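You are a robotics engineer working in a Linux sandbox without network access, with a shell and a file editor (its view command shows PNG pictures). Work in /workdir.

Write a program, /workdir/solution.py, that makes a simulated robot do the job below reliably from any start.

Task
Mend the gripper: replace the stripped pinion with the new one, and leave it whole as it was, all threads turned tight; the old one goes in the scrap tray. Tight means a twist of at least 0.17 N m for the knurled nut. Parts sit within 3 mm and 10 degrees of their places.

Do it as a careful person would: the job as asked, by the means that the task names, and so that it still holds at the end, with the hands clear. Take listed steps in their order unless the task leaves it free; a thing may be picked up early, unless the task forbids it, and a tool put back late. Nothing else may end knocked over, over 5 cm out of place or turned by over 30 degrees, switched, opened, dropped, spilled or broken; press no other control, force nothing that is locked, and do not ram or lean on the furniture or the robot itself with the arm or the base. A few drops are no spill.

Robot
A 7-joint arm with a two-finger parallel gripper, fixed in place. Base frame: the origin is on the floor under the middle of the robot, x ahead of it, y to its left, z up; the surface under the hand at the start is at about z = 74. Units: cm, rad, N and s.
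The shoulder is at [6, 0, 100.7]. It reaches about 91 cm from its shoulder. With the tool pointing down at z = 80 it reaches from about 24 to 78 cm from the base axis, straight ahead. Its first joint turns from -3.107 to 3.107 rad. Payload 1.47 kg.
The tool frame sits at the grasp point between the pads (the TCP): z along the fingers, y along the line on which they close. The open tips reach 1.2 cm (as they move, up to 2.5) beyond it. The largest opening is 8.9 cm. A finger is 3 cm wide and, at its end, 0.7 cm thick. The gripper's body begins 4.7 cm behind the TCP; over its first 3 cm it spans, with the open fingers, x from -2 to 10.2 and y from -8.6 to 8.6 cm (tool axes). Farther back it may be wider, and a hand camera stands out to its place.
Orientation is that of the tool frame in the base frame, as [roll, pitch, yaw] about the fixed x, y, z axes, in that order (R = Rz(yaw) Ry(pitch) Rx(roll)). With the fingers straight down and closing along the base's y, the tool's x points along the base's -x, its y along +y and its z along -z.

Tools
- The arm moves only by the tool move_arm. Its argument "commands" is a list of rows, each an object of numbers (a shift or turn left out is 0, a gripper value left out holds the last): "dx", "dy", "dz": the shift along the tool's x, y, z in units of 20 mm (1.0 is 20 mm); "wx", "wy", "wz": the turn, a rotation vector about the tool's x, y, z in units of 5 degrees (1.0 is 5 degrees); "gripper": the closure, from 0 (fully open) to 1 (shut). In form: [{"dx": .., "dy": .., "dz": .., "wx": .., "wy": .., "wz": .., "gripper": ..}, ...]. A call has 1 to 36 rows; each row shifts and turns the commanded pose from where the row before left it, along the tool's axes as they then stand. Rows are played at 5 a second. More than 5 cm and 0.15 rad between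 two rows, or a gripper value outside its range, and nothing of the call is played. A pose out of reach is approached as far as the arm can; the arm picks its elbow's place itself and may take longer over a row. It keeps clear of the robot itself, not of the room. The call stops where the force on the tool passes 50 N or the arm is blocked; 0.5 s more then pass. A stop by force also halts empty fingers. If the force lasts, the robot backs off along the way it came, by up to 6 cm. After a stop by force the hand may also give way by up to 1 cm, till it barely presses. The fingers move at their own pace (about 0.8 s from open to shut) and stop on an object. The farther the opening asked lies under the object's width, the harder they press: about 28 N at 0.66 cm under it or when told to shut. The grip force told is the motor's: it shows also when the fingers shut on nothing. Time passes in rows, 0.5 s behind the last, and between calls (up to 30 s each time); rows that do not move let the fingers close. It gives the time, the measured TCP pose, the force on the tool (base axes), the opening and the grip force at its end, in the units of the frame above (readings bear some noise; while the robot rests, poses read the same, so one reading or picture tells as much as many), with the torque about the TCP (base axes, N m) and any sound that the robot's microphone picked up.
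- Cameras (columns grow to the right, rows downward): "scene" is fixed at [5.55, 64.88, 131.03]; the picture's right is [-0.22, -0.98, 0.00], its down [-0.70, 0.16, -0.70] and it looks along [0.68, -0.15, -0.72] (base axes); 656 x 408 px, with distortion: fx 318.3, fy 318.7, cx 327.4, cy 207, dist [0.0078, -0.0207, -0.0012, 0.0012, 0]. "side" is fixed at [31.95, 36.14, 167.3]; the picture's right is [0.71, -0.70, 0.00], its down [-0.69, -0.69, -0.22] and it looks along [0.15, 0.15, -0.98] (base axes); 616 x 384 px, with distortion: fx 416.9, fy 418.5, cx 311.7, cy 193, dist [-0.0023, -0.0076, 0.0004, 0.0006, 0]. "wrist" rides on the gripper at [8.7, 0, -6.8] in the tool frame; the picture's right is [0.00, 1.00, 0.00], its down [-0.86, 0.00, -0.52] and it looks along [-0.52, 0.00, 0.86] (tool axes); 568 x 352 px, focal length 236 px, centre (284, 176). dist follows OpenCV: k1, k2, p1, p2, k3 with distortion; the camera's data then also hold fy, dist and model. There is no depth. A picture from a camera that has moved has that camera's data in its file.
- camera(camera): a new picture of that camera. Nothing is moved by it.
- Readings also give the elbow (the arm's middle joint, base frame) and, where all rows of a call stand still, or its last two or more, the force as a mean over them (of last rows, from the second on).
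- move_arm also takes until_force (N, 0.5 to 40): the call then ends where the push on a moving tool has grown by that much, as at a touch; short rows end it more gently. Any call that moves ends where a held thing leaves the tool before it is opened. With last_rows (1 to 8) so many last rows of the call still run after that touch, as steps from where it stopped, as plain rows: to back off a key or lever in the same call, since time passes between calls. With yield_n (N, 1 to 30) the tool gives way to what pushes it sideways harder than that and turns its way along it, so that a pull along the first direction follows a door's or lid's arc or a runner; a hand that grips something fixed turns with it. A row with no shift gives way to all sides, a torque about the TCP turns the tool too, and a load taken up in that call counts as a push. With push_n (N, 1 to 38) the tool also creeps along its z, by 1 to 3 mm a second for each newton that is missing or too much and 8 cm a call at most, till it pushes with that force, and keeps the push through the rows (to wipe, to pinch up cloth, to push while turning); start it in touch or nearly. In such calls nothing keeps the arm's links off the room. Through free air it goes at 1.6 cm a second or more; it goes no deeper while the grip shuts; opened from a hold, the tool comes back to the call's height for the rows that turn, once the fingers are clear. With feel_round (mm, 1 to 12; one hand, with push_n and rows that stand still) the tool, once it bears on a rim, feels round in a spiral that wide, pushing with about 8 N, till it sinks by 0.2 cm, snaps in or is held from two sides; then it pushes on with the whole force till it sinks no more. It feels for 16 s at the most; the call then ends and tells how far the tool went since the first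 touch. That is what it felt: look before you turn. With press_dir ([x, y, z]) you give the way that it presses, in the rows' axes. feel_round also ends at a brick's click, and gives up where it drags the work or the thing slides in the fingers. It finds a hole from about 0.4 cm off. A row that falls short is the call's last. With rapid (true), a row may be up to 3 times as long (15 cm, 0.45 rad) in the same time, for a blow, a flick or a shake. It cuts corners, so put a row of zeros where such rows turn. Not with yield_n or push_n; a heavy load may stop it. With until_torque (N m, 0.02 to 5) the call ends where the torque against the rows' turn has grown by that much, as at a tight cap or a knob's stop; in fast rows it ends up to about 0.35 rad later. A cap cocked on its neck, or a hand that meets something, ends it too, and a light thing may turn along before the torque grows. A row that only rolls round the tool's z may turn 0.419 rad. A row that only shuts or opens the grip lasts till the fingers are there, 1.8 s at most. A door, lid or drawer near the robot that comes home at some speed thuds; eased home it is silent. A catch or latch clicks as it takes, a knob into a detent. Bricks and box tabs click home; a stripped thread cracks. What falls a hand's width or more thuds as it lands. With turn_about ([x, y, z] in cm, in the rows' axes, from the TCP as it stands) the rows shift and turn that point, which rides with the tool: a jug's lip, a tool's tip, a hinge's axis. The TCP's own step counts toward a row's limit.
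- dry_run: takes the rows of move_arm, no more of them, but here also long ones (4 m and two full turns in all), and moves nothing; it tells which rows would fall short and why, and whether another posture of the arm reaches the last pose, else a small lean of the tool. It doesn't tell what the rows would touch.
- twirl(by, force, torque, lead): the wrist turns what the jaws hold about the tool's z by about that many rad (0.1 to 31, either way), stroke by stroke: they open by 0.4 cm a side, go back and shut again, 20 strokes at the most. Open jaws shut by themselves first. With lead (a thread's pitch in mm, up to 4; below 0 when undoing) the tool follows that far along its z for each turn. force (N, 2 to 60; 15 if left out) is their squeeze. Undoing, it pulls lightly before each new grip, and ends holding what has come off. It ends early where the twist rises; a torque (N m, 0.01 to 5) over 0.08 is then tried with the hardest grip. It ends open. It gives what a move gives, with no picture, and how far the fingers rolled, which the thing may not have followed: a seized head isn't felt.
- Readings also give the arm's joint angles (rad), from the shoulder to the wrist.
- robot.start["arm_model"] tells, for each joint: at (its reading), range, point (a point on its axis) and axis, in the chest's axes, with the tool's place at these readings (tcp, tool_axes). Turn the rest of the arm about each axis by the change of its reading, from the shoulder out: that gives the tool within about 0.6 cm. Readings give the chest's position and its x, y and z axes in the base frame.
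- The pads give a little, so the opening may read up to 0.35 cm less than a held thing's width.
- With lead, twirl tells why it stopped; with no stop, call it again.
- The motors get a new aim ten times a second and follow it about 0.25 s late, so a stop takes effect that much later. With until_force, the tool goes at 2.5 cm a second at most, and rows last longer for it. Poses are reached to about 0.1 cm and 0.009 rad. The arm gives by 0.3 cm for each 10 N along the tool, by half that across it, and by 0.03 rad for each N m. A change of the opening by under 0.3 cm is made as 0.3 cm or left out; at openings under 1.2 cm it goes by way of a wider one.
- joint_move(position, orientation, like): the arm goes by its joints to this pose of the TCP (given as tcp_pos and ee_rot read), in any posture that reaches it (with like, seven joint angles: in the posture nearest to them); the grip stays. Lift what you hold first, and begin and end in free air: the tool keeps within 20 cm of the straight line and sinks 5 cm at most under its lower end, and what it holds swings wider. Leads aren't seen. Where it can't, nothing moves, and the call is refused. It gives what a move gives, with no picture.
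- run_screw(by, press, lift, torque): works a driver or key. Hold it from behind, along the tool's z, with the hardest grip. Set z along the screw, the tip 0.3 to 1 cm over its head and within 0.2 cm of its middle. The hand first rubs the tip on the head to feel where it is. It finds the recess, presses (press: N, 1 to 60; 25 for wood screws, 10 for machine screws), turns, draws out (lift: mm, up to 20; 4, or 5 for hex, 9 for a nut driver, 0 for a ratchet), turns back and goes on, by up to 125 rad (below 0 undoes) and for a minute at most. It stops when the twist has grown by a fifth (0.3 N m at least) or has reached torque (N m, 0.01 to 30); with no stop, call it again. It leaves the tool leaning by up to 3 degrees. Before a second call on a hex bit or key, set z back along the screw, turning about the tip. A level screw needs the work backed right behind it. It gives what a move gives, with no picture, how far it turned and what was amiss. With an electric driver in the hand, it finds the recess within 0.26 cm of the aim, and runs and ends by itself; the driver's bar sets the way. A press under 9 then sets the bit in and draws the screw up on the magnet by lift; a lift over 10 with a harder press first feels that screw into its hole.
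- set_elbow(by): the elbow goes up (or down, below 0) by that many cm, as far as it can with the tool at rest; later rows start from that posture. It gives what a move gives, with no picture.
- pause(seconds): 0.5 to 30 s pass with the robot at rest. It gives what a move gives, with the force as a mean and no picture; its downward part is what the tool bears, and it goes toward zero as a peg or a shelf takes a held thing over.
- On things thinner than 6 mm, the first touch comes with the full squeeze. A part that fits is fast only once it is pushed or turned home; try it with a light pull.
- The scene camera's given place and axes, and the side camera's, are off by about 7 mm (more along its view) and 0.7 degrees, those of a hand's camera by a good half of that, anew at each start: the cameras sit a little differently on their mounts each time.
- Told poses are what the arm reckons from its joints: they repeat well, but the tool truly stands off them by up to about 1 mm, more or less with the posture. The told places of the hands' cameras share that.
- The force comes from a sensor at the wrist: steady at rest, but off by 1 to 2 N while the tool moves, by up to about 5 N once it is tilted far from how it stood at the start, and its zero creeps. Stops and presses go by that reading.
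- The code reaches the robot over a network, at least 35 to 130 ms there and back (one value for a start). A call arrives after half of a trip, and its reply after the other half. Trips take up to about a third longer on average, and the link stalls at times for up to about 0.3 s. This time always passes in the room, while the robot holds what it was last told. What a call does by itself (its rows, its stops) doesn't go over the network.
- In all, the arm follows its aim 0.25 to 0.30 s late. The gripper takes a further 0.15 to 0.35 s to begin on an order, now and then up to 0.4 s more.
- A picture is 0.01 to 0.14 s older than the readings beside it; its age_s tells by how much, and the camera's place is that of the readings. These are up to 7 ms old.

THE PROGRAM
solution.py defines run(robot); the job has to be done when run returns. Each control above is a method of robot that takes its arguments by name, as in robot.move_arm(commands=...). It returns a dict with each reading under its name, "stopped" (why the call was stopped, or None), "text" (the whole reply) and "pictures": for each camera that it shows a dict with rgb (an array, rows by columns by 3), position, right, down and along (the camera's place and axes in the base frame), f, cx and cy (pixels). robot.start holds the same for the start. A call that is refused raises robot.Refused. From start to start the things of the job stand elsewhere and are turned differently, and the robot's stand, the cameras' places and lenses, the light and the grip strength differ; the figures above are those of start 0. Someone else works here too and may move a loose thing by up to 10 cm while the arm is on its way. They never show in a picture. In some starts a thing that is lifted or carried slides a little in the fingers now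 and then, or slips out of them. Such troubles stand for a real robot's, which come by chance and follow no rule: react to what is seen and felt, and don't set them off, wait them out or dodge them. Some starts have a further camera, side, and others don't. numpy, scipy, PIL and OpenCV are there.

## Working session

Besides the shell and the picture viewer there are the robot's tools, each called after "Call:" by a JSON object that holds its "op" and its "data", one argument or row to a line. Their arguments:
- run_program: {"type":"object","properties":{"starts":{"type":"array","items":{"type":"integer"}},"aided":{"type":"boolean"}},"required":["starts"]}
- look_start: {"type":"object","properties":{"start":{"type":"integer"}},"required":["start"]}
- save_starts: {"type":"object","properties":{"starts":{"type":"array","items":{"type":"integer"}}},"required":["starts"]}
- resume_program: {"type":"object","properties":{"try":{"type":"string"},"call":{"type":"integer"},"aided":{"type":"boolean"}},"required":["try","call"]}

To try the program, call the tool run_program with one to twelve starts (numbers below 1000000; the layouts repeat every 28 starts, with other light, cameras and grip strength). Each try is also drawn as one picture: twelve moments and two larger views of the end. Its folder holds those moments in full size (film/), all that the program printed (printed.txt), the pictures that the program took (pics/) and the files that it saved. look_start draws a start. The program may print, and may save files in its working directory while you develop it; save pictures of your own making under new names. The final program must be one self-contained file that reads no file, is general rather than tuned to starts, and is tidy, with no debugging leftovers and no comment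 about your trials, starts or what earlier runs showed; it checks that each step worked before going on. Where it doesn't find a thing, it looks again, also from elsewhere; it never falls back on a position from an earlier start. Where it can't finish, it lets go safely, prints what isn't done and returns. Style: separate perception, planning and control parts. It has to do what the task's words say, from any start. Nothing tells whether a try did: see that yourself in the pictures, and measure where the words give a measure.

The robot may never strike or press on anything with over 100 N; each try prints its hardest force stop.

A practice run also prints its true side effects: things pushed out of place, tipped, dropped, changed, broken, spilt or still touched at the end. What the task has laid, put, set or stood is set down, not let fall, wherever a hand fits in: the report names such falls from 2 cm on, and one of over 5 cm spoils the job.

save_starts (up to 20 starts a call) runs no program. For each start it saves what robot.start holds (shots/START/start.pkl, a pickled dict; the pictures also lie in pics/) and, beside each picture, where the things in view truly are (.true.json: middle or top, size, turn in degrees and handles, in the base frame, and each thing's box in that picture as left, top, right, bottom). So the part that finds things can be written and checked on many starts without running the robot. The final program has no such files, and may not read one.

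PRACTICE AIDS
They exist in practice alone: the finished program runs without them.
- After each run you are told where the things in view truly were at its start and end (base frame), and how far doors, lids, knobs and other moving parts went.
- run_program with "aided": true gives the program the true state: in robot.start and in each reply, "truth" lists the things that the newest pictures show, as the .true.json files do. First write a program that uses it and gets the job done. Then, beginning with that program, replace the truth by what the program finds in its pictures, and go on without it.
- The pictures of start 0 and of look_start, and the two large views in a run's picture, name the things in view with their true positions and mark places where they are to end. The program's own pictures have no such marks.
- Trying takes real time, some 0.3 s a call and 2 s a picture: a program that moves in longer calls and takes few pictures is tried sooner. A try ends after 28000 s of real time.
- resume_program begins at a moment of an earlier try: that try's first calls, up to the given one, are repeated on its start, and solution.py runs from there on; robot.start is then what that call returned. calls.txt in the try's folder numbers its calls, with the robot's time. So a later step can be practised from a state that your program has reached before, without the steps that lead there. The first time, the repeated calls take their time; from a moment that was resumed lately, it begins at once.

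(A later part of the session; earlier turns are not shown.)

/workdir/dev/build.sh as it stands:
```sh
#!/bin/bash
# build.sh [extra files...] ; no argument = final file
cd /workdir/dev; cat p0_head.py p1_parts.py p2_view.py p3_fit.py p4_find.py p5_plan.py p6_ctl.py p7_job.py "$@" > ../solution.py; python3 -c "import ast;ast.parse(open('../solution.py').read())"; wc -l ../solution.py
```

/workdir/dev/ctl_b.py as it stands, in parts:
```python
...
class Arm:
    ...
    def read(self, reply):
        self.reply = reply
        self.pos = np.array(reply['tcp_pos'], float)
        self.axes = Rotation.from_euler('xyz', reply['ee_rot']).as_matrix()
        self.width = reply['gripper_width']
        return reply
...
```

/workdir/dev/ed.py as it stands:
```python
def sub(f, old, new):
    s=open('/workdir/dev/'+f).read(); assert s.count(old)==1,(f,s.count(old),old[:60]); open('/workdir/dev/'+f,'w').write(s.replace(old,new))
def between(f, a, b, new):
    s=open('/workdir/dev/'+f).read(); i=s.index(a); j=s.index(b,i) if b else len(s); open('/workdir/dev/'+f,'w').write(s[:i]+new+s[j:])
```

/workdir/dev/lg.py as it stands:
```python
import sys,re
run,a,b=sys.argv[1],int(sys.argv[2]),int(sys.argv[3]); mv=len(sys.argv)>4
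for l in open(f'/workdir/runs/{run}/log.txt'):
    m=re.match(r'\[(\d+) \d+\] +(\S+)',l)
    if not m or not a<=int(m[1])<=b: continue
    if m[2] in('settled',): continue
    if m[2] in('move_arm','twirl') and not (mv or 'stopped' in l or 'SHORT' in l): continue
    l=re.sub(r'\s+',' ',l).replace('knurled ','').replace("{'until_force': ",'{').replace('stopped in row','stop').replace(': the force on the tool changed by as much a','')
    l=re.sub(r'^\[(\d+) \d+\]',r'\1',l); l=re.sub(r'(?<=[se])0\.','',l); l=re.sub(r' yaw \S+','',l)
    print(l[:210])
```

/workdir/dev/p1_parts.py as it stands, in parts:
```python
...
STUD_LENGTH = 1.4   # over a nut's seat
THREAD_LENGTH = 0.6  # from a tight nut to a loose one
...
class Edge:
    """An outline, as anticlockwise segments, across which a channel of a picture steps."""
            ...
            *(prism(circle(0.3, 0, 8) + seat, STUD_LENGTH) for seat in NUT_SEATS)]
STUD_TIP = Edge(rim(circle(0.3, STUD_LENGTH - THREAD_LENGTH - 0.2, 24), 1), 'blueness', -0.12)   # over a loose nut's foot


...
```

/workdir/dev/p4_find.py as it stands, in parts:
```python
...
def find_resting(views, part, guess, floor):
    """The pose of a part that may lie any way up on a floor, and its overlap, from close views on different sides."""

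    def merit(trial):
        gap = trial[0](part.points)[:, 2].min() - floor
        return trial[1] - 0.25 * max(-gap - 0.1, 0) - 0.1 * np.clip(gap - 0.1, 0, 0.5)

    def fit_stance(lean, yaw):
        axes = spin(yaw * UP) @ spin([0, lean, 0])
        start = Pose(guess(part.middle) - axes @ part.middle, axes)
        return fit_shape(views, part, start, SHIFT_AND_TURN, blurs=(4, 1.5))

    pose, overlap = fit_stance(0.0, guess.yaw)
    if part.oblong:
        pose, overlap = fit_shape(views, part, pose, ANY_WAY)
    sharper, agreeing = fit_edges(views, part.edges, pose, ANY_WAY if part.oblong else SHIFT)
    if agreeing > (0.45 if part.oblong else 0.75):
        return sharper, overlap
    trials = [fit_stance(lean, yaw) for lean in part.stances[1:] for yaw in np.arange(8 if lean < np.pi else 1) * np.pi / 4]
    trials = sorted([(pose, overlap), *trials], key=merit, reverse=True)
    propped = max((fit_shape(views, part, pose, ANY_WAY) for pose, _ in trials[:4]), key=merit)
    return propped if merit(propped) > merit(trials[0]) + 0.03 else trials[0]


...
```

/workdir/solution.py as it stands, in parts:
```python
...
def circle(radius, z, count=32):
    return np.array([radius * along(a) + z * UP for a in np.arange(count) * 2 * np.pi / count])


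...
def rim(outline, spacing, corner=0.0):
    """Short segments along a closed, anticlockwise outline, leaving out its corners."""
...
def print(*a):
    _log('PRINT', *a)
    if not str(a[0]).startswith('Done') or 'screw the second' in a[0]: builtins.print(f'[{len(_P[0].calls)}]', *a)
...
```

Call:
{"op": "run_program", "data": {
  "starts": [100,101,102,103,104,105,106,107,108,109,110,111],
  "aided": true
}}

```text
start 100: the program ran to its end; ended at 681 s after 303 calls; force stops 0; side effects: none; picture: runs/024_start100/film.png
truly, at the start (base frame, cm): gripper body middle [48.9, 49.8, 77.0], turned -7.0 degrees; pinion middle [58.8, 36.8, 75.5], turned 118.0 degrees; gripper cover middle [49.1, 51.9, 79.2], turned -7.0 degrees; knurled nut middle [43.6, 52.6, 79.4], turned -7.0 degrees; knurled nut middle [54.7, 51.3, 79.4], turned -7.0 degrees; stripped pinion middle [49.1, 51.9, 78.7], turned -7.0 degrees; scrap tray top [72.0, 43.7, 74.4], turned -45.0 degrees
truly, at the end (base frame, cm): gripper body middle [48.9, 49.8, 77.0], turned -7.0 degrees; pinion middle [49.1, 51.9, 78.7], turned 83.0 degrees; gripper cover middle [49.2, 51.9, 79.2], turned -6.0 degrees; knurled nut middle [43.6, 52.6, 79.4], turned 7.0 degrees; knurled nut middle [54.7, 51.3, 79.4], turned 19.0 degrees; stripped pinion middle [71.5, 44.3, 75.9], turned -27.0 degrees; scrap tray top [72.0, 43.7, 74.4], turned -45.0 degrees; scrap tray middle [72.0, 43.7, 75.4], turned -45.0 degrees; gripper leaflet middle [75.6, 72.5, 87.3], turned -45.0 degrees; yellow plug middle [28.7, 82.1, 74.6], turned -45.0 degrees; yellow air line middle [19.3, 76.5, 74.3]
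[139] Looking for the stripped pinion.
[300] Done: screw the second nut tight.

start 101: the program ran to its end; ended at 678 s after 301 calls; force stops 0; side effects: none; picture: runs/024_start101/film.png
truly, at the start (base frame, cm): gripper body middle [37.5, 57.0, 77.0], turned -51.0 degrees; pinion middle [49.8, 45.8, 75.5], turned -158.0 degrees; gripper cover middle [39.2, 58.3, 79.2], turned -51.0 degrees; knurled nut middle [35.7, 62.7, 79.4], turned -51.0 degrees; knurled nut middle [42.7, 54.0, 79.4], turned -51.0 degrees; stripped pinion middle [39.2, 58.3, 78.7], turned -51.0 degrees; scrap tray top [38.7, 34.5, 74.4], turned -43.0 degrees; scrap tray middle [38.7, 34.5, 75.4], turned -43.0 degrees
truly, at the end (base frame, cm): gripper body middle [37.5, 57.0, 77.0], turned -51.0 degrees; pinion middle [39.1, 58.2, 78.7], turned 99.0 degrees; gripper cover middle [39.1, 58.3, 79.2], turned -51.0 degrees; knurled nut middle [35.6, 62.6, 79.4], turned 130.0 degrees; knurled nut middle [42.6, 53.9, 79.4], turned -87.0 degrees; stripped pinion middle [38.6, 34.3, 75.9], turned -157.0 degrees; scrap tray top [38.8, 34.5, 74.4], turned -43.0 degrees; gripper leaflet middle [62.9, 72.1, 87.3], turned -54.0 degrees; scrap tray middle [38.8, 34.5, 75.4], turned -43.0 degrees; yellow plug middle [18.0, 78.6, 74.6], turned -45.0 degrees; yellow air line middle [8.7, 73.0, 74.3]; yellow plug middle [14.2, 82.4, 74.6], turned -45.0 degrees
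[298] Done: screw the second nut tight.

start 102: the program ran to its end; ended at 717 s after 310 calls; force stops 0; side effects: none; picture: runs/024_start102/film.png
truly, at the start (base frame, cm): gripper body middle [49.7, 45.2, 77.0], turned -8.0 degrees; pinion middle [40.9, 28.5, 75.5], turned -56.0 degrees; gripper cover middle [50.0, 47.3, 79.2], turned -8.0 degrees; knurled nut middle [44.5, 48.1, 79.4], turned -8.0 degrees; knurled nut middle [55.5, 46.5, 79.4], turned -8.0 degrees; stripped pinion middle [50.0, 47.3, 78.7], turned -8.0 degrees; scrap tray top [68.4, 26.0, 74.4], turned -45.0 degrees
truly, at the end (base frame, cm): gripper body middle [49.7, 45.2, 77.0], turned -8.0 degrees; pinion middle [50.0, 47.3, 78.7], turned -98.0 degrees; gripper cover middle [50.0, 47.3, 79.2], turned -8.0 degrees; knurled nut middle [44.4, 48.0, 79.4], turned 7.0 degrees; knurled nut middle [55.5, 46.5, 79.4], turned 19.0 degrees; stripped pinion middle [68.6, 26.2, 75.9], turned 104.0 degrees; scrap tray top [68.4, 26.0, 74.4], turned -45.0 degrees; gripper leaflet middle [73.1, 59.5, 87.3], turned -49.0 degrees; scrap tray middle [68.4, 26.0, 75.4], turned -45.0 degrees; yellow plug middle [25.1, 64.4, 74.6], turned -45.0 degrees; yellow plug middle [21.3, 68.3, 74.6], turned -45.0 degrees; yellow air line middle [15.7, 58.9, 74.3]
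[163] felt
[307] Done: screw the second nut tight.

start 103: the program ran to its end; ended at 762 s after 349 calls; force stops 0; side effects: none; picture: runs/024_start103/film.png
truly, at the start (base frame, cm): gripper body middle [45.6, 41.3, 77.0], turned 3.0 degrees; pinion middle [58.5, 30.7, 75.5], turned -72.0 degrees; gripper cover middle [45.5, 43.4, 79.2], turned 3.0 degrees; knurled nut middle [39.9, 43.2, 79.4], turned 3.0 degrees; knurled nut middle [51.1, 43.7, 79.4], turned 3.0 degrees; stripped pinion middle [45.5, 43.4, 78.7], turned 3.0 degrees; scrap tray top [68.4, 26.0, 74.4], turned -45.0 degrees; yellow air line middle [15.7, 58.9, 74.3]; blue air line middle [7.6, 66.3, 74.3]; yellow plug middle [21.3, 68.3, 74.6], turned -45.0 degrees; yellow plug middle [25.1, 64.4, 74.6], turned -45.0 degrees; blue plug middle [17.0, 71.9, 74.6], turned -45.0 degrees; blue plug middle [13.2, 75.7, 74.6], turned -45.0 degrees
truly, at the end (base frame, cm): gripper body middle [45.6, 41.3, 77.0], turned 3.0 degrees; pinion middle [45.4, 43.4, 78.7], turned -87.0 degrees; gripper cover middle [45.4, 43.4, 79.2], turned 3.0 degrees; knurled nut middle [39.9, 43.1, 79.4], turned -13.0 degrees; knurled nut middle [51.1, 43.7, 79.4], turned 38.0 degrees; stripped pinion middle [68.7, 27.1, 75.9], turned 16.0 degrees; scrap tray top [68.4, 26.0, 74.4], turned -45.0 degrees; gripper leaflet middle [68.4, 61.2, 87.3], turned -44.0 degrees; scrap tray middle [68.4, 26.0, 75.4], turned -45.0 degrees; yellow plug middle [25.1, 64.4, 74.6], turned -45.0 degrees; yellow air line middle [15.7, 58.9, 74.3]; yellow plug middle [21.3, 68.3, 74.6], turned -45.0 degrees
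[120] Trying again: the cover slipped out of the fingers.
[121] Looking for the cover.
[226] felt
[346] Done: screw the second nut tight.

start 104: the program ran to its end; ended at 685 s after 289 calls; force stops 0; side effects: none; picture: runs/024_start104/film.png
truly, at the start (base frame, cm): gripper body middle [38.7, 44.9, 77.0], turned -88.0 degrees; pinion middle [61.1, 39.4, 75.5], turned 104.0 degrees; gripper cover middle [40.8, 45.0, 79.2], turned -88.0 degrees; knurled nut middle [40.7, 50.6, 79.4], turned -88.0 degrees; knurled nut middle [41.0, 39.4, 79.4], turned -88.0 degrees; stripped pinion middle [40.8, 45.0, 78.7], turned -88.0 degrees; scrap tray top [56.8, 20.7, 74.4], turned 26.0 degrees; scrap tray middle [56.8, 20.7, 75.4], turned 26.0 degrees; coil spring middle [79.2, 15.3, 76.7], turned -45.0 degrees; gripper leaflet middle [66.6, 61.8, 87.3], turned -52.0 degrees; coil spring middle [82.6, 11.9, 76.7], turned -45.0 degrees; blue carriage middle [76.9, 3.4, 75.2], turned -57.0 degrees
truly, at the end (base frame, cm): gripper body middle [38.7, 44.9, 77.0], turned -88.0 degrees; pinion middle [40.8, 45.0, 78.7], turned -58.0 degrees; gripper cover middle [40.8, 45.0, 79.2], turned -88.0 degrees; knurled nut middle [40.6, 50.6, 79.4], turned -156.0 degrees; knurled nut middle [41.0, 39.4, 79.4], turned -147.0 degrees; stripped pinion middle [57.5, 20.4, 75.9], turned 151.0 degrees; scrap tray top [56.8, 20.7, 74.4], turned 26.0 degrees; gripper leaflet middle [66.6, 61.8, 87.3], turned -52.0 degrees; scrap tray middle [56.8, 20.7, 75.4], turned 26.0 degrees; yellow plug middle [21.6, 68.0, 74.6], turned -45.0 degrees; yellow air line middle [12.2, 62.4, 74.3]; yellow plug middle [17.8, 71.8, 74.6], turned -45.0 degrees
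[159] felt
[187] felt
[286] Done: screw the second nut tight.

start 105: the program ran to its end; ended at 655 s after 284 calls; force stops 0; side effects: none; picture: runs/024_start105/film.png
truly, at the start (base frame, cm): gripper body middle [45.7, 41.3, 77.0], turned -48.0 degrees; pinion middle [46.5, 17.1, 75.5], turned 142.0 degrees; gripper cover middle [47.3, 42.7, 79.2], turned -48.0 degrees; knurled nut middle [43.5, 46.8, 79.4], turned -48.0 degrees; knurled nut middle [51.0, 38.6, 79.4], turned -48.0 degrees; stripped pinion middle [47.3, 42.7, 78.7], turned -48.0 degrees; scrap tray top [57.6, 25.7, 74.4], turned 44.0 degrees; scrap tray middle [57.6, 25.7, 75.4], turned 44.0 degrees; gripper leaflet middle [70.0, 54.5, 87.3], turned -35.0 degrees; yellow plug middle [21.6, 60.9, 74.6], turned -45.0 degrees
truly, at the end (base frame, cm): gripper body middle [45.7, 41.2, 77.0], turned -47.0 degrees; pinion middle [47.2, 42.6, 78.7], turned 73.0 degrees; gripper cover middle [47.2, 42.6, 79.2], turned -47.0 degrees; knurled nut middle [43.4, 46.8, 79.4], turned -69.0 degrees; knurled nut middle [51.0, 38.5, 79.4], turned -59.0 degrees; stripped pinion middle [57.8, 25.5, 75.9], turned -66.0 degrees; scrap tray top [57.6, 25.7, 74.4], turned 44.0 degrees; gripper leaflet middle [70.0, 54.5, 87.3], turned -35.0 degrees; scrap tray middle [57.6, 25.7, 75.4], turned 44.0 degrees; yellow plug middle [21.6, 60.9, 74.6], turned -45.0 degrees; yellow plug middle [17.8, 64.7, 74.6], turned -45.0 degrees; yellow air line middle [12.2, 55.3, 74.3]
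[281] Done: screw the second nut tight.

start 106: the program ran to its end; ended at 670 s after 299 calls; force stops 0; side effects: none; picture: runs/024_start106/film.png
truly, at the start (base frame, cm): gripper body middle [23.2, 54.6, 77.0], turned -46.0 degrees; pinion middle [38.5, 51.1, 75.5], turned -156.0 degrees; gripper cover middle [24.7, 56.1, 79.2], turned -46.0 degrees; knurled nut middle [20.8, 60.1, 79.4], turned -46.0 degrees; knurled nut middle [28.6, 52.1, 79.4], turned -46.0 degrees; stripped pinion middle [24.7, 56.1, 78.7], turned -46.0 degrees; scrap tray top [42.6, 40.7, 74.4], turned -48.0 degrees; scrap tray middle [42.6, 40.7, 75.4], turned -48.0 degrees; coil spring middle [65.1, 22.3, 76.7], turned -45.0 degrees; gripper leaflet middle [54.8, 66.2, 87.3], turned -35.0 degrees
truly, at the end (base frame, cm): gripper body middle [23.2, 54.6, 77.0], turned -46.0 degrees; pinion middle [24.7, 56.1, 78.7], turned 105.0 degrees; gripper cover middle [24.7, 56.1, 79.2], turned -46.0 degrees; knurled nut middle [20.8, 60.1, 79.4], turned -92.0 degrees; knurled nut middle [28.6, 52.0, 79.4], turned -88.0 degrees; stripped pinion middle [42.4, 40.5, 75.9], turned -148.0 degrees; scrap tray top [42.6, 40.7, 74.4], turned -48.0 degrees; scrap tray middle [42.6, 40.7, 75.4], turned -48.0 degrees; yellow plug middle [7.4, 75.0, 74.6], turned -45.0 degrees; gripper leaflet middle [54.8, 66.2, 87.3], turned -35.0 degrees; yellow air line middle [-1.9, 69.5, 74.3]; yellow plug middle [3.6, 78.9, 74.6], turned -45.0 degrees; blue plug middle [-0.7, 82.5, 74.6], turned -45.0 degrees
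[296] Done: screw the second nut tight.

start 107: the program ran to its end; ended at 710 s after 303 calls; force stops 0; side effects: none; picture: runs/024_start107/film.png
truly, at the start (base frame, cm): gripper body middle [39.5, 39.6, 77.0], turned -68.0 degrees; pinion middle [41.7, 20.6, 75.5], turned -180.0 degrees; gripper cover middle [41.5, 40.4, 79.2], turned -68.0 degrees; knurled nut middle [39.4, 45.6, 79.4], turned -68.0 degrees; knurled nut middle [43.5, 35.1, 79.4], turned -68.0 degrees; stripped pinion middle [41.5, 40.4, 78.7], turned -68.0 degrees; scrap tray top [57.8, 29.6, 74.4], turned -45.0 degrees; scrap tray middle [57.8, 29.6, 75.4], turned -45.0 degrees; coil spring middle [72.1, 15.3, 76.7], turned -45.0 degrees; gripper leaflet middle [65.4, 57.9, 87.3], turned -40.0 degrees; coil spring middle [75.5, 11.9, 76.7], turned -45.0 degrees
truly, at the end (base frame, cm): gripper body middle [39.4, 39.5, 77.0], turned -68.0 degrees; pinion middle [41.4, 40.3, 78.7], turned 82.0 degrees; gripper cover middle [41.3, 40.3, 79.2], turned -68.0 degrees; knurled nut middle [39.3, 45.5, 79.4], turned -115.0 degrees; knurled nut middle [43.5, 35.1, 79.4], turned -101.0 degrees; stripped pinion middle [57.6, 29.3, 75.9], turned -179.0 degrees; scrap tray middle [57.8, 29.6, 75.4], turned -45.0 degrees; gripper leaflet middle [65.4, 57.9, 87.3], turned -40.0 degrees; yellow plug middle [14.5, 68.0, 74.6], turned -45.0 degrees; coil spring middle [72.1, 15.3, 76.7], turned -45.0 degrees
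[192] felt
[300] Done: screw the second nut tight.

start 108: the program ran to its end; ended at 774 s after 342 calls; force stops 0; side effects: none; picture: runs/024_start108/film.png
truly, at the start (base frame, cm): gripper body middle [31.8, 43.7, 77.0], turned -66.0 degrees; pinion middle [45.1, 30.6, 75.5], turned -124.0 degrees; gripper cover middle [33.7, 44.5, 79.2], turned -66.0 degrees; knurled nut middle [31.4, 49.6, 79.4], turned -66.0 degrees; knurled nut middle [36.0, 39.4, 79.4], turned -66.0 degrees; stripped pinion middle [33.7, 44.5, 78.7], turned -66.0 degrees; scrap tray top [58.3, 36.1, 74.4], turned -7.0 degrees; scrap tray middle [58.3, 36.1, 75.4], turned -7.0 degrees; yellow air line middle [12.2, 62.4, 74.3]; yellow plug middle [21.6, 68.0, 74.6], turned -45.0 degrees
truly, at the end (base frame, cm): gripper body middle [31.7, 43.6, 77.0], turned -66.0 degrees; pinion middle [33.6, 44.5, 78.7], turned 115.0 degrees; gripper cover middle [33.6, 44.5, 79.2], turned -66.0 degrees; knurled nut middle [31.4, 49.6, 79.4], turned -113.0 degrees; knurled nut middle [36.0, 39.4, 79.4], turned -109.0 degrees; stripped pinion middle [57.8, 36.0, 75.9], turned -50.0 degrees; scrap tray top [58.3, 36.1, 74.4], turned -7.0 degrees; scrap tray middle [58.3, 36.1, 75.4], turned -7.0 degrees; yellow plug middle [21.6, 68.0, 74.6], turned -45.0 degrees; yellow air line middle [12.2, 62.4, 74.3]; yellow plug middle [17.8, 71.8, 74.6], turned -45.0 degrees; gripper leaflet middle [65.6, 63.9, 87.3], turned -49.0 degrees; blue plug middle [13.4, 75.4, 74.6], turned -45.0 degrees; blue air line middle [4.1, 69.8, 74.3]
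[259] Trying again: the knurled nut has shifted in the fingers.
[266] Looking for the knurled nut.
[339] Done: screw the second nut tight.

start 109: the program ran to its end; ended at 687 s after 311 calls; force stops 0; side effects: none; picture: runs/024_start109/film.png
truly, at the start (base frame, cm): gripper body middle [34.9, 51.7, 77.0], turned -59.0 degrees; pinion middle [40.3, 31.0, 75.5], turned 146.0 degrees; gripper cover middle [36.7, 52.8, 79.2], turned -59.0 degrees; knurled nut middle [33.8, 57.6, 79.4], turned -59.0 degrees; knurled nut middle [39.5, 48.0, 79.4], turned -59.0 degrees; stripped pinion middle [36.7, 52.8, 78.7], turned -59.0 degrees; scrap tray top [56.5, 42.6, 74.4], turned -161.0 degrees; scrap tray middle [56.5, 42.6, 75.4], turned -161.0 degrees; coil spring middle [72.1, 22.3, 76.7], turned -45.0 degrees
truly, at the end (base frame, cm): gripper body middle [34.8, 51.7, 77.0], turned -59.0 degrees; pinion middle [36.6, 52.8, 78.7], turned 31.0 degrees; gripper cover middle [36.6, 52.7, 79.2], turned -59.0 degrees; knurled nut middle [33.8, 57.6, 79.4], turned -107.0 degrees; knurled nut middle [39.5, 48.0, 79.4], turned -97.0 degrees; stripped pinion middle [56.4, 42.9, 75.9], turned 58.0 degrees; scrap tray top [56.5, 42.6, 74.4], turned -161.0 degrees; scrap tray middle [56.5, 42.6, 75.4], turned -161.0 degrees; gripper leaflet middle [62.0, 70.7, 87.3], turned -41.0 degrees; yellow plug middle [14.5, 75.0, 74.6], turned -45.0 degrees; yellow air line middle [5.1, 69.5, 74.3]; yellow plug middle [10.7, 78.9, 74.6], turned -45.0 degrees
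[308] Done: screw the second nut tight.

start 110: the program ran to its end; ended at 762 s after 334 calls; force stops 0; side effects: none; picture: runs/024_start110/film.png
truly, at the start (base frame, cm): gripper body middle [29.0, 59.0, 77.0], turned -75.0 degrees; pinion middle [51.3, 54.4, 75.5], turned 111.0 degrees; gripper cover middle [31.0, 59.5, 79.2], turned -75.0 degrees; knurled nut middle [29.6, 64.9, 79.4], turned -75.0 degrees; knurled nut middle [32.4, 54.1, 79.4], turned -75.0 degrees; stripped pinion middle [31.0, 59.5, 78.7], turned -75.0 degrees; scrap tray top [44.8, 40.4, 74.4], turned -124.0 degrees; yellow air line middle [5.1, 76.5, 74.3]; yellow plug middle [14.5, 82.1, 74.6], turned -45.0 degrees
truly, at the end (base frame, cm): gripper body middle [29.0, 59.0, 77.0], turned -75.0 degrees; pinion middle [31.0, 59.5, 78.7], turned -74.0 degrees; gripper cover middle [31.0, 59.5, 79.2], turned -75.0 degrees; knurled nut middle [29.6, 64.9, 79.4], turned -51.0 degrees; knurled nut middle [32.4, 54.1, 79.4], turned 171.0 degrees; stripped pinion middle [45.2, 40.1, 75.9], turned -96.0 degrees; scrap tray top [44.8, 40.4, 74.4], turned -124.0 degrees; scrap tray middle [44.8, 40.4, 75.4], turned -124.0 degrees; gripper leaflet middle [60.0, 74.3, 87.3], turned -42.0 degrees; yellow plug middle [14.5, 82.1, 74.6], turned -45.0 degrees; yellow air line middle [5.1, 76.5, 74.3]; yellow plug middle [10.7, 85.9, 74.6], turned -45.0 degrees; blue plug middle [6.4, 89.5, 74.6], turned -45.0 degrees
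[171] felt
[209] Looking for the knurled nut.
[331] Done: screw the second nut tight.

start 111: the program ran to its end; ended at 748 s after 326 calls; force stops 0; side effects: none; picture: runs/024_start111/film.png
truly, at the start (base frame, cm): gripper body middle [34.2, 57.0, 77.0], turned -56.0 degrees; pinion middle [48.6, 65.8, 75.5], turned -109.0 degrees; gripper cover middle [35.9, 58.2, 79.2], turned -56.0 degrees; knurled nut middle [32.9, 62.9, 79.4], turned -56.0 degrees; knurled nut middle [39.0, 53.5, 79.4], turned -56.0 degrees; stripped pinion middle [35.9, 58.2, 78.7], turned -56.0 degrees; scrap tray top [52.5, 44.5, 74.4], turned -171.0 degrees; yellow air line middle [5.1, 76.5, 74.3]
truly, at the end (base frame, cm): gripper body middle [34.2, 57.0, 77.0], turned -56.0 degrees; pinion middle [35.9, 58.2, 78.7], turned 124.0 degrees; gripper cover middle [35.9, 58.2, 79.2], turned -56.0 degrees; knurled nut middle [32.8, 62.8, 79.4], turned -105.0 degrees; knurled nut middle [39.0, 53.5, 79.4], turned -96.0 degrees; stripped pinion middle [52.4, 44.8, 75.9], turned 62.0 degrees; scrap tray top [52.5, 44.5, 74.4], turned -171.0 degrees; scrap tray middle [52.5, 44.5, 75.4], turned -171.0 degrees; gripper leaflet middle [66.1, 70.0, 87.3], turned -46.0 degrees; yellow plug middle [14.5, 82.1, 74.6], turned -45.0 degrees; yellow air line middle [5.1, 76.5, 74.3]; yellow plug middle [10.7, 85.9, 74.6], turned -45.0 degrees
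[323] Done: screw the second nut tight.
```

```bash
cd /workdir/dev; python3 lg.py 024_start100 128 156 mv | cut -c1-200 | grep -v "move_arm 4 \[" | head -40; python3 lg.py 024_start110 204 235 | cut -c1-200; awk 'length>120{print FILENAME": "FNR": "length}' p?_*.py
```

```text
128 track stripped pinion True [49.2 51.85 77.19] lean 0.0 e88 | true-est [-0.1 0.05 0.01] tilt 0 
129 move_arm 1 [49.16, 51.83, 80.96] q7 -1.653 F [1.6, 2.2, 0.4] T 0.0 w 1.61 
130 move_arm 13 {8} [49.2, 51.8, 83.43] q7 -1.665 F [0.3, 0.2, 0.1] T 0.0 w 1.61 
131 move_arm 2 [49.13, 51.88, 84.97] q7 -1.662 F [0.2, 0.3, 0.0] T 0.0 w 1.61 
132 move_arm 9 [71.42, 43.09, 85.14] q7 -1.667 F [0.2, 0.0, 0.2] T 0.0 w 1.61 
133 track scrap tray True [72.2 44.78 73.99] lean 0.0 s82 | true-est [-0.2 -1.08 0.01] tilt 0 
134 move_arm 10 {8} [70.47, 43.69, 81.31] q7 -1.651 F [0.5, -0.1, 0.0] T 0.02 w 1.61 
135 track scrap tray True [72.22 44.63 73.99] lean 0.0 s80 | true-est [-0.22 -0.93 0.01] tilt 0 
136 move_arm 3 {6} [70.52, 43.68, 80.47] q7 -1.609 F [0.1, 0.0, -0.7] T 0.01 w 1.61 
137 move_arm 16 {3} [70.51, 43.63, 78.47] q7 -1.607 F [0.2, -0.1, 0.4] T 0.02 w 1.61 stop 13: the force on the tool changed by as much 
137 letgo stripped pinion foot [71.424, 44.143, 75.659] 
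138 move_arm 1 [70.51, 43.63, 78.46] q7 -1.607 F [0.2, -0.1, 0.0] T 0.02 w 3.19 
139 move_arm 10 {8} [70.48, 43.6, 82.53] q7 -1.602 F [0.5, -0.2, 0.0] T 0.02 w 3.19 
139 PRINT Looking for the stripped pinion. 
140 move_arm 2 [70.5, 43.57, 85.04] q7 -1.597 F [0.6, -0.2, 0.1] T 0.01 w 3.19 
141 move_arm 1 [70.49, 43.55, 85.0] q7 -1.597 F [0.4, 0.1, 0.2] T 0.0 w 8.88 
142 move_arm 6 [71.69, 44.35, 85.96] q7 -2.128 F [0.3, -0.2, -0.1] T 0.01 w 8.88 
144 move_arm 9 [49.14, 51.87, 86.03] q7 -2.108 F [0.7, 0.2, -0.1] T 0.0 w 8.88 
145 move_arm 16 [49.12, 51.89, 86.01] q7 -0.159 F [0.2, 0.2, -0.1] T 0.0 w 8.88 
146 move_arm 9 [71.68, 44.21, 86.01] q7 -0.15 F [0.3, 0.4, 0.1] T -0.01 w 8.88 
148 move_arm 9 [49.11, 51.93, 85.96] q7 -0.14 F [0.5, 0.0, 0.1] T 0.0 w 8.88 
149 move_arm 19 [49.11, 51.92, 85.99] q7 2.211 F [0.4, 0.0, -0.2] T 0.0 w 8.88 
150 move_arm 9 [71.68, 44.22, 85.91] q7 2.248 F [0.0, -0.2, -0.3] T 0.0 w 8.88 
151 identify stripped pinion True place [71.65 44.27 74.39] [71.52 44.22 74.39] lean 0.0 s82 s81 s82 e88 | true-est [-0.02 0.08 0.01] tilt 0 
152 track scrap tray True [72.96 44.58 73.99] lean 0.0 s69 s68 s48 s68 s64 | true-est [-0.96 -0.88 0.01] tilt 0 
152 PRINT Done: put the stripped pinion in the scrap tray. 
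153 move_arm 9 [49.11, 51.95, 85.77] q7 2.213 F [0.3, -0.3, -0.4] T 0.0 w 8.88 
154 move_arm 31 [49.14, 51.98, 84.96] q7 -1.644 F [0.7, 0.1, -0.1] T 0.0 w 8.88 
155 move_arm 7 [58.8, 36.8, 84.94] q7 -1.684 F [0.4, -0.2, 0.1] T -0.01 w 3.24 
156 track new pinion True [58.84 36.78 73.99] lean 0.0 e1.00 | true-est [-0.04 0.02 0.01] tilt 0 
209 track nut False [43.53 55.84 73.98] lean 0.0 e00 | true-est [ 8.07 -0.44 -0.03] tilt 0 
209 PRINT Looking for the nut. 
221 identify nut True place [43.53 55.84 73.98] [51.61 55.37 73.98] lean 0.0 s84 s84 e1.00 | true-est [-0.01 0.03 -0.03] tilt 0 
231 identify nut True place [51.61 55.37 73.98] [51.61 55.36 73.98] lean 0.0 s84 s43 s86 s38 s42 s84 e1.00 | true-est [-0.01 0.04 -0.03] tilt 0 
233 track nut True [51.62 55.36 73.98] lean 0.0 e1.00 | true-est [-0.02 0.04 -0.03] tilt 0 
235 track nut True [51.61 55.35 73.98] lean 0.0 e1.00 | true-est [-0.01 0.05 -0.03] tilt 0 
p1_parts.py: 86: 122
p4_find.py: 72: 124
```

```bash
cd /workdir/dev; python3 - <<'E'
from ed import *
sub('p1_parts.py','''STUD_TIP = Edge(rim(circle(0.3, STUD_LENGTH - THREAD_LENGTH - 0.2, 24), 1), 'blueness', -0.12)   # over a loose nut's foot
''','''STUD_TIP = Edge(rim(circle(0.3, STUD_LENGTH - THREAD_LENGTH - 0.2, 24), 1), 'blueness', -0.12)  # over a loose nut
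''')
sub('p4_find.py','''    trials = [fit_stance(lean, yaw) for lean in part.stances[1:] for yaw in np.arange(8 if lean < np.pi else 1) * np.pi / 4]
''','''    trials = [fit_stance(lean, k * np.pi / 4) for lean in part.stances[1:] for k in range(8 if lean < np.pi else 1)]
''')
E
./build.sh; python3 - <<'E'
import ast,re,collections
src=open('/workdir/solution.py').read(); t=ast.parse(src)
names=collections.Counter(re.findall(r'[A-Za-z_]\w*',src))
defs=set()
for n in ast.walk(t):
    if isinstance(n,(ast.FunctionDef,ast.ClassDef)): defs.add(n.name)
    if isinstance(n,ast.Name) and isinstance(n.ctx,ast.Store): defs.add(n.id)
    if isinstance(n,ast.Attribute) and isinstance(n.ctx,ast.Store): defs.add(n.attr)
    if isinstance(n,ast.alias): defs.add(n.asname or n.name)
print([d for d in defs if names[d]<2])
for f in ast.walk(t):
    if isinstance(f,ast.FunctionDef):
        st={n.id for n in ast.walk(f) if isinstance(n,ast.Name) and isinstance(n.ctx,ast.Store)}|{a.arg for a in f.args.args}
        ld={n.id for n in ast.walk(f) if isinstance(n,ast.Name) and isinstance(n.ctx,ast.Load)}
        u=st-ld-{'_','self'}
        if u: print(f.name,u)
print(max(map(len,src.split('\n'))))
for k in ('blue','brass','red','black','cream','metal','blueness','lightness','brightness','mat'): print(k,src.count(f"'{k}'"),end='; ')
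E
```

```text
1561 ../solution.py
['__call__', '__matmul__']
120
blue 2; brass 2; red 2; black 2; cream 2; metal 2; blueness 4; lightness 4; brightness 3; mat 3; 
```

```bash
cd /workdir/dev; mkdir -p v2; cp p?_*.py v2/; cp ../solution.py v2/solution.py; sed -n '/^class Repair/,$p' ../solution.py | head -60; grep -n "truth\|open(\|pickle" ../solution.py
```

```text
class Repair:
    """The steps of the repair."""

    def __init__(self, arm):
        scene, views = Survey(arm).carry_out()
        self.arm, self.scene = arm, scene
        self.handler = Handler(arm, scene, views)
        self.planner = self.handler.planner

    def steps(self):
        scene, park = self.scene, self.handler.park
        return [('take off the first nut', scene.nuts[0], park),
                ('take off the second nut', scene.nuts[1], park),
                ('take off the cover', scene.cover, park),
                ('put the stripped pinion in the scrap tray', scene.old_pinion, self.scrap),
                ('fit the new pinion', scene.new_pinion, self.fit_pinion),
                ('put the cover back', scene.cover, self.fit_cover),
                ('screw the first nut tight', scene.nuts[0], self.fit_nut),
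                ('screw the second nut tight', scene.nuts[1], self.fit_nut)]

    def move(self, item, put):
        """Take an item and put it somewhere; after a setback, start again with a fresh grip."""
        for _ in range(ATTEMPTS):
            try:
                if self.handler.held:
                    self.handler.park(item)
                    item.lost = True
                self.take(item, square=put not in (self.handler.park, self.scrap))
                return put(item)
            except Setback as setback:
                print(f'Trying again: {setback}.')
                self.handler.recover()
        raise Hopeless(f'too many setbacks with the {item.part.name}')

    def take(self, item, square):
        """Get an item into the hand; if it must sit square there, one that lies or is far off is first stood up."""
        handler = self.handler
        for _ in range(ATTEMPTS):
            if item.lost:
                handler.search(item)
            if self.scene.stud_under(item) is None:
                handler.pick(item)
            else:
                self.unscrew(item)
            if handler.holds_square or not square:
                return
            handler.park(item)
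        raise Setback(f'the {item.part.name} would not stand up')

    def unscrew(self, nut):
        arm = self.arm
        left = self.scene.stud_under(nut)[2] + THREAD_LENGTH - nut.pose.p[2]
        self.handler.reach_round(nut, swing=-STROKE / 2)
        for _ in range(16):
            if arm.twist(STROKE) or abs(arm.opening - NUT.grip_width) > 0.4:
                break
            left -= STROKE_RISE
            if left < 0 and arm.comes_free():
                return self.handler.hold(nut, Pose.level(-NUT.grip_height * UP))
            arm.wind_back(-STROKE, NUT.grip_width + 1, STROKE_RISE if left > 0 else 0.0)
```

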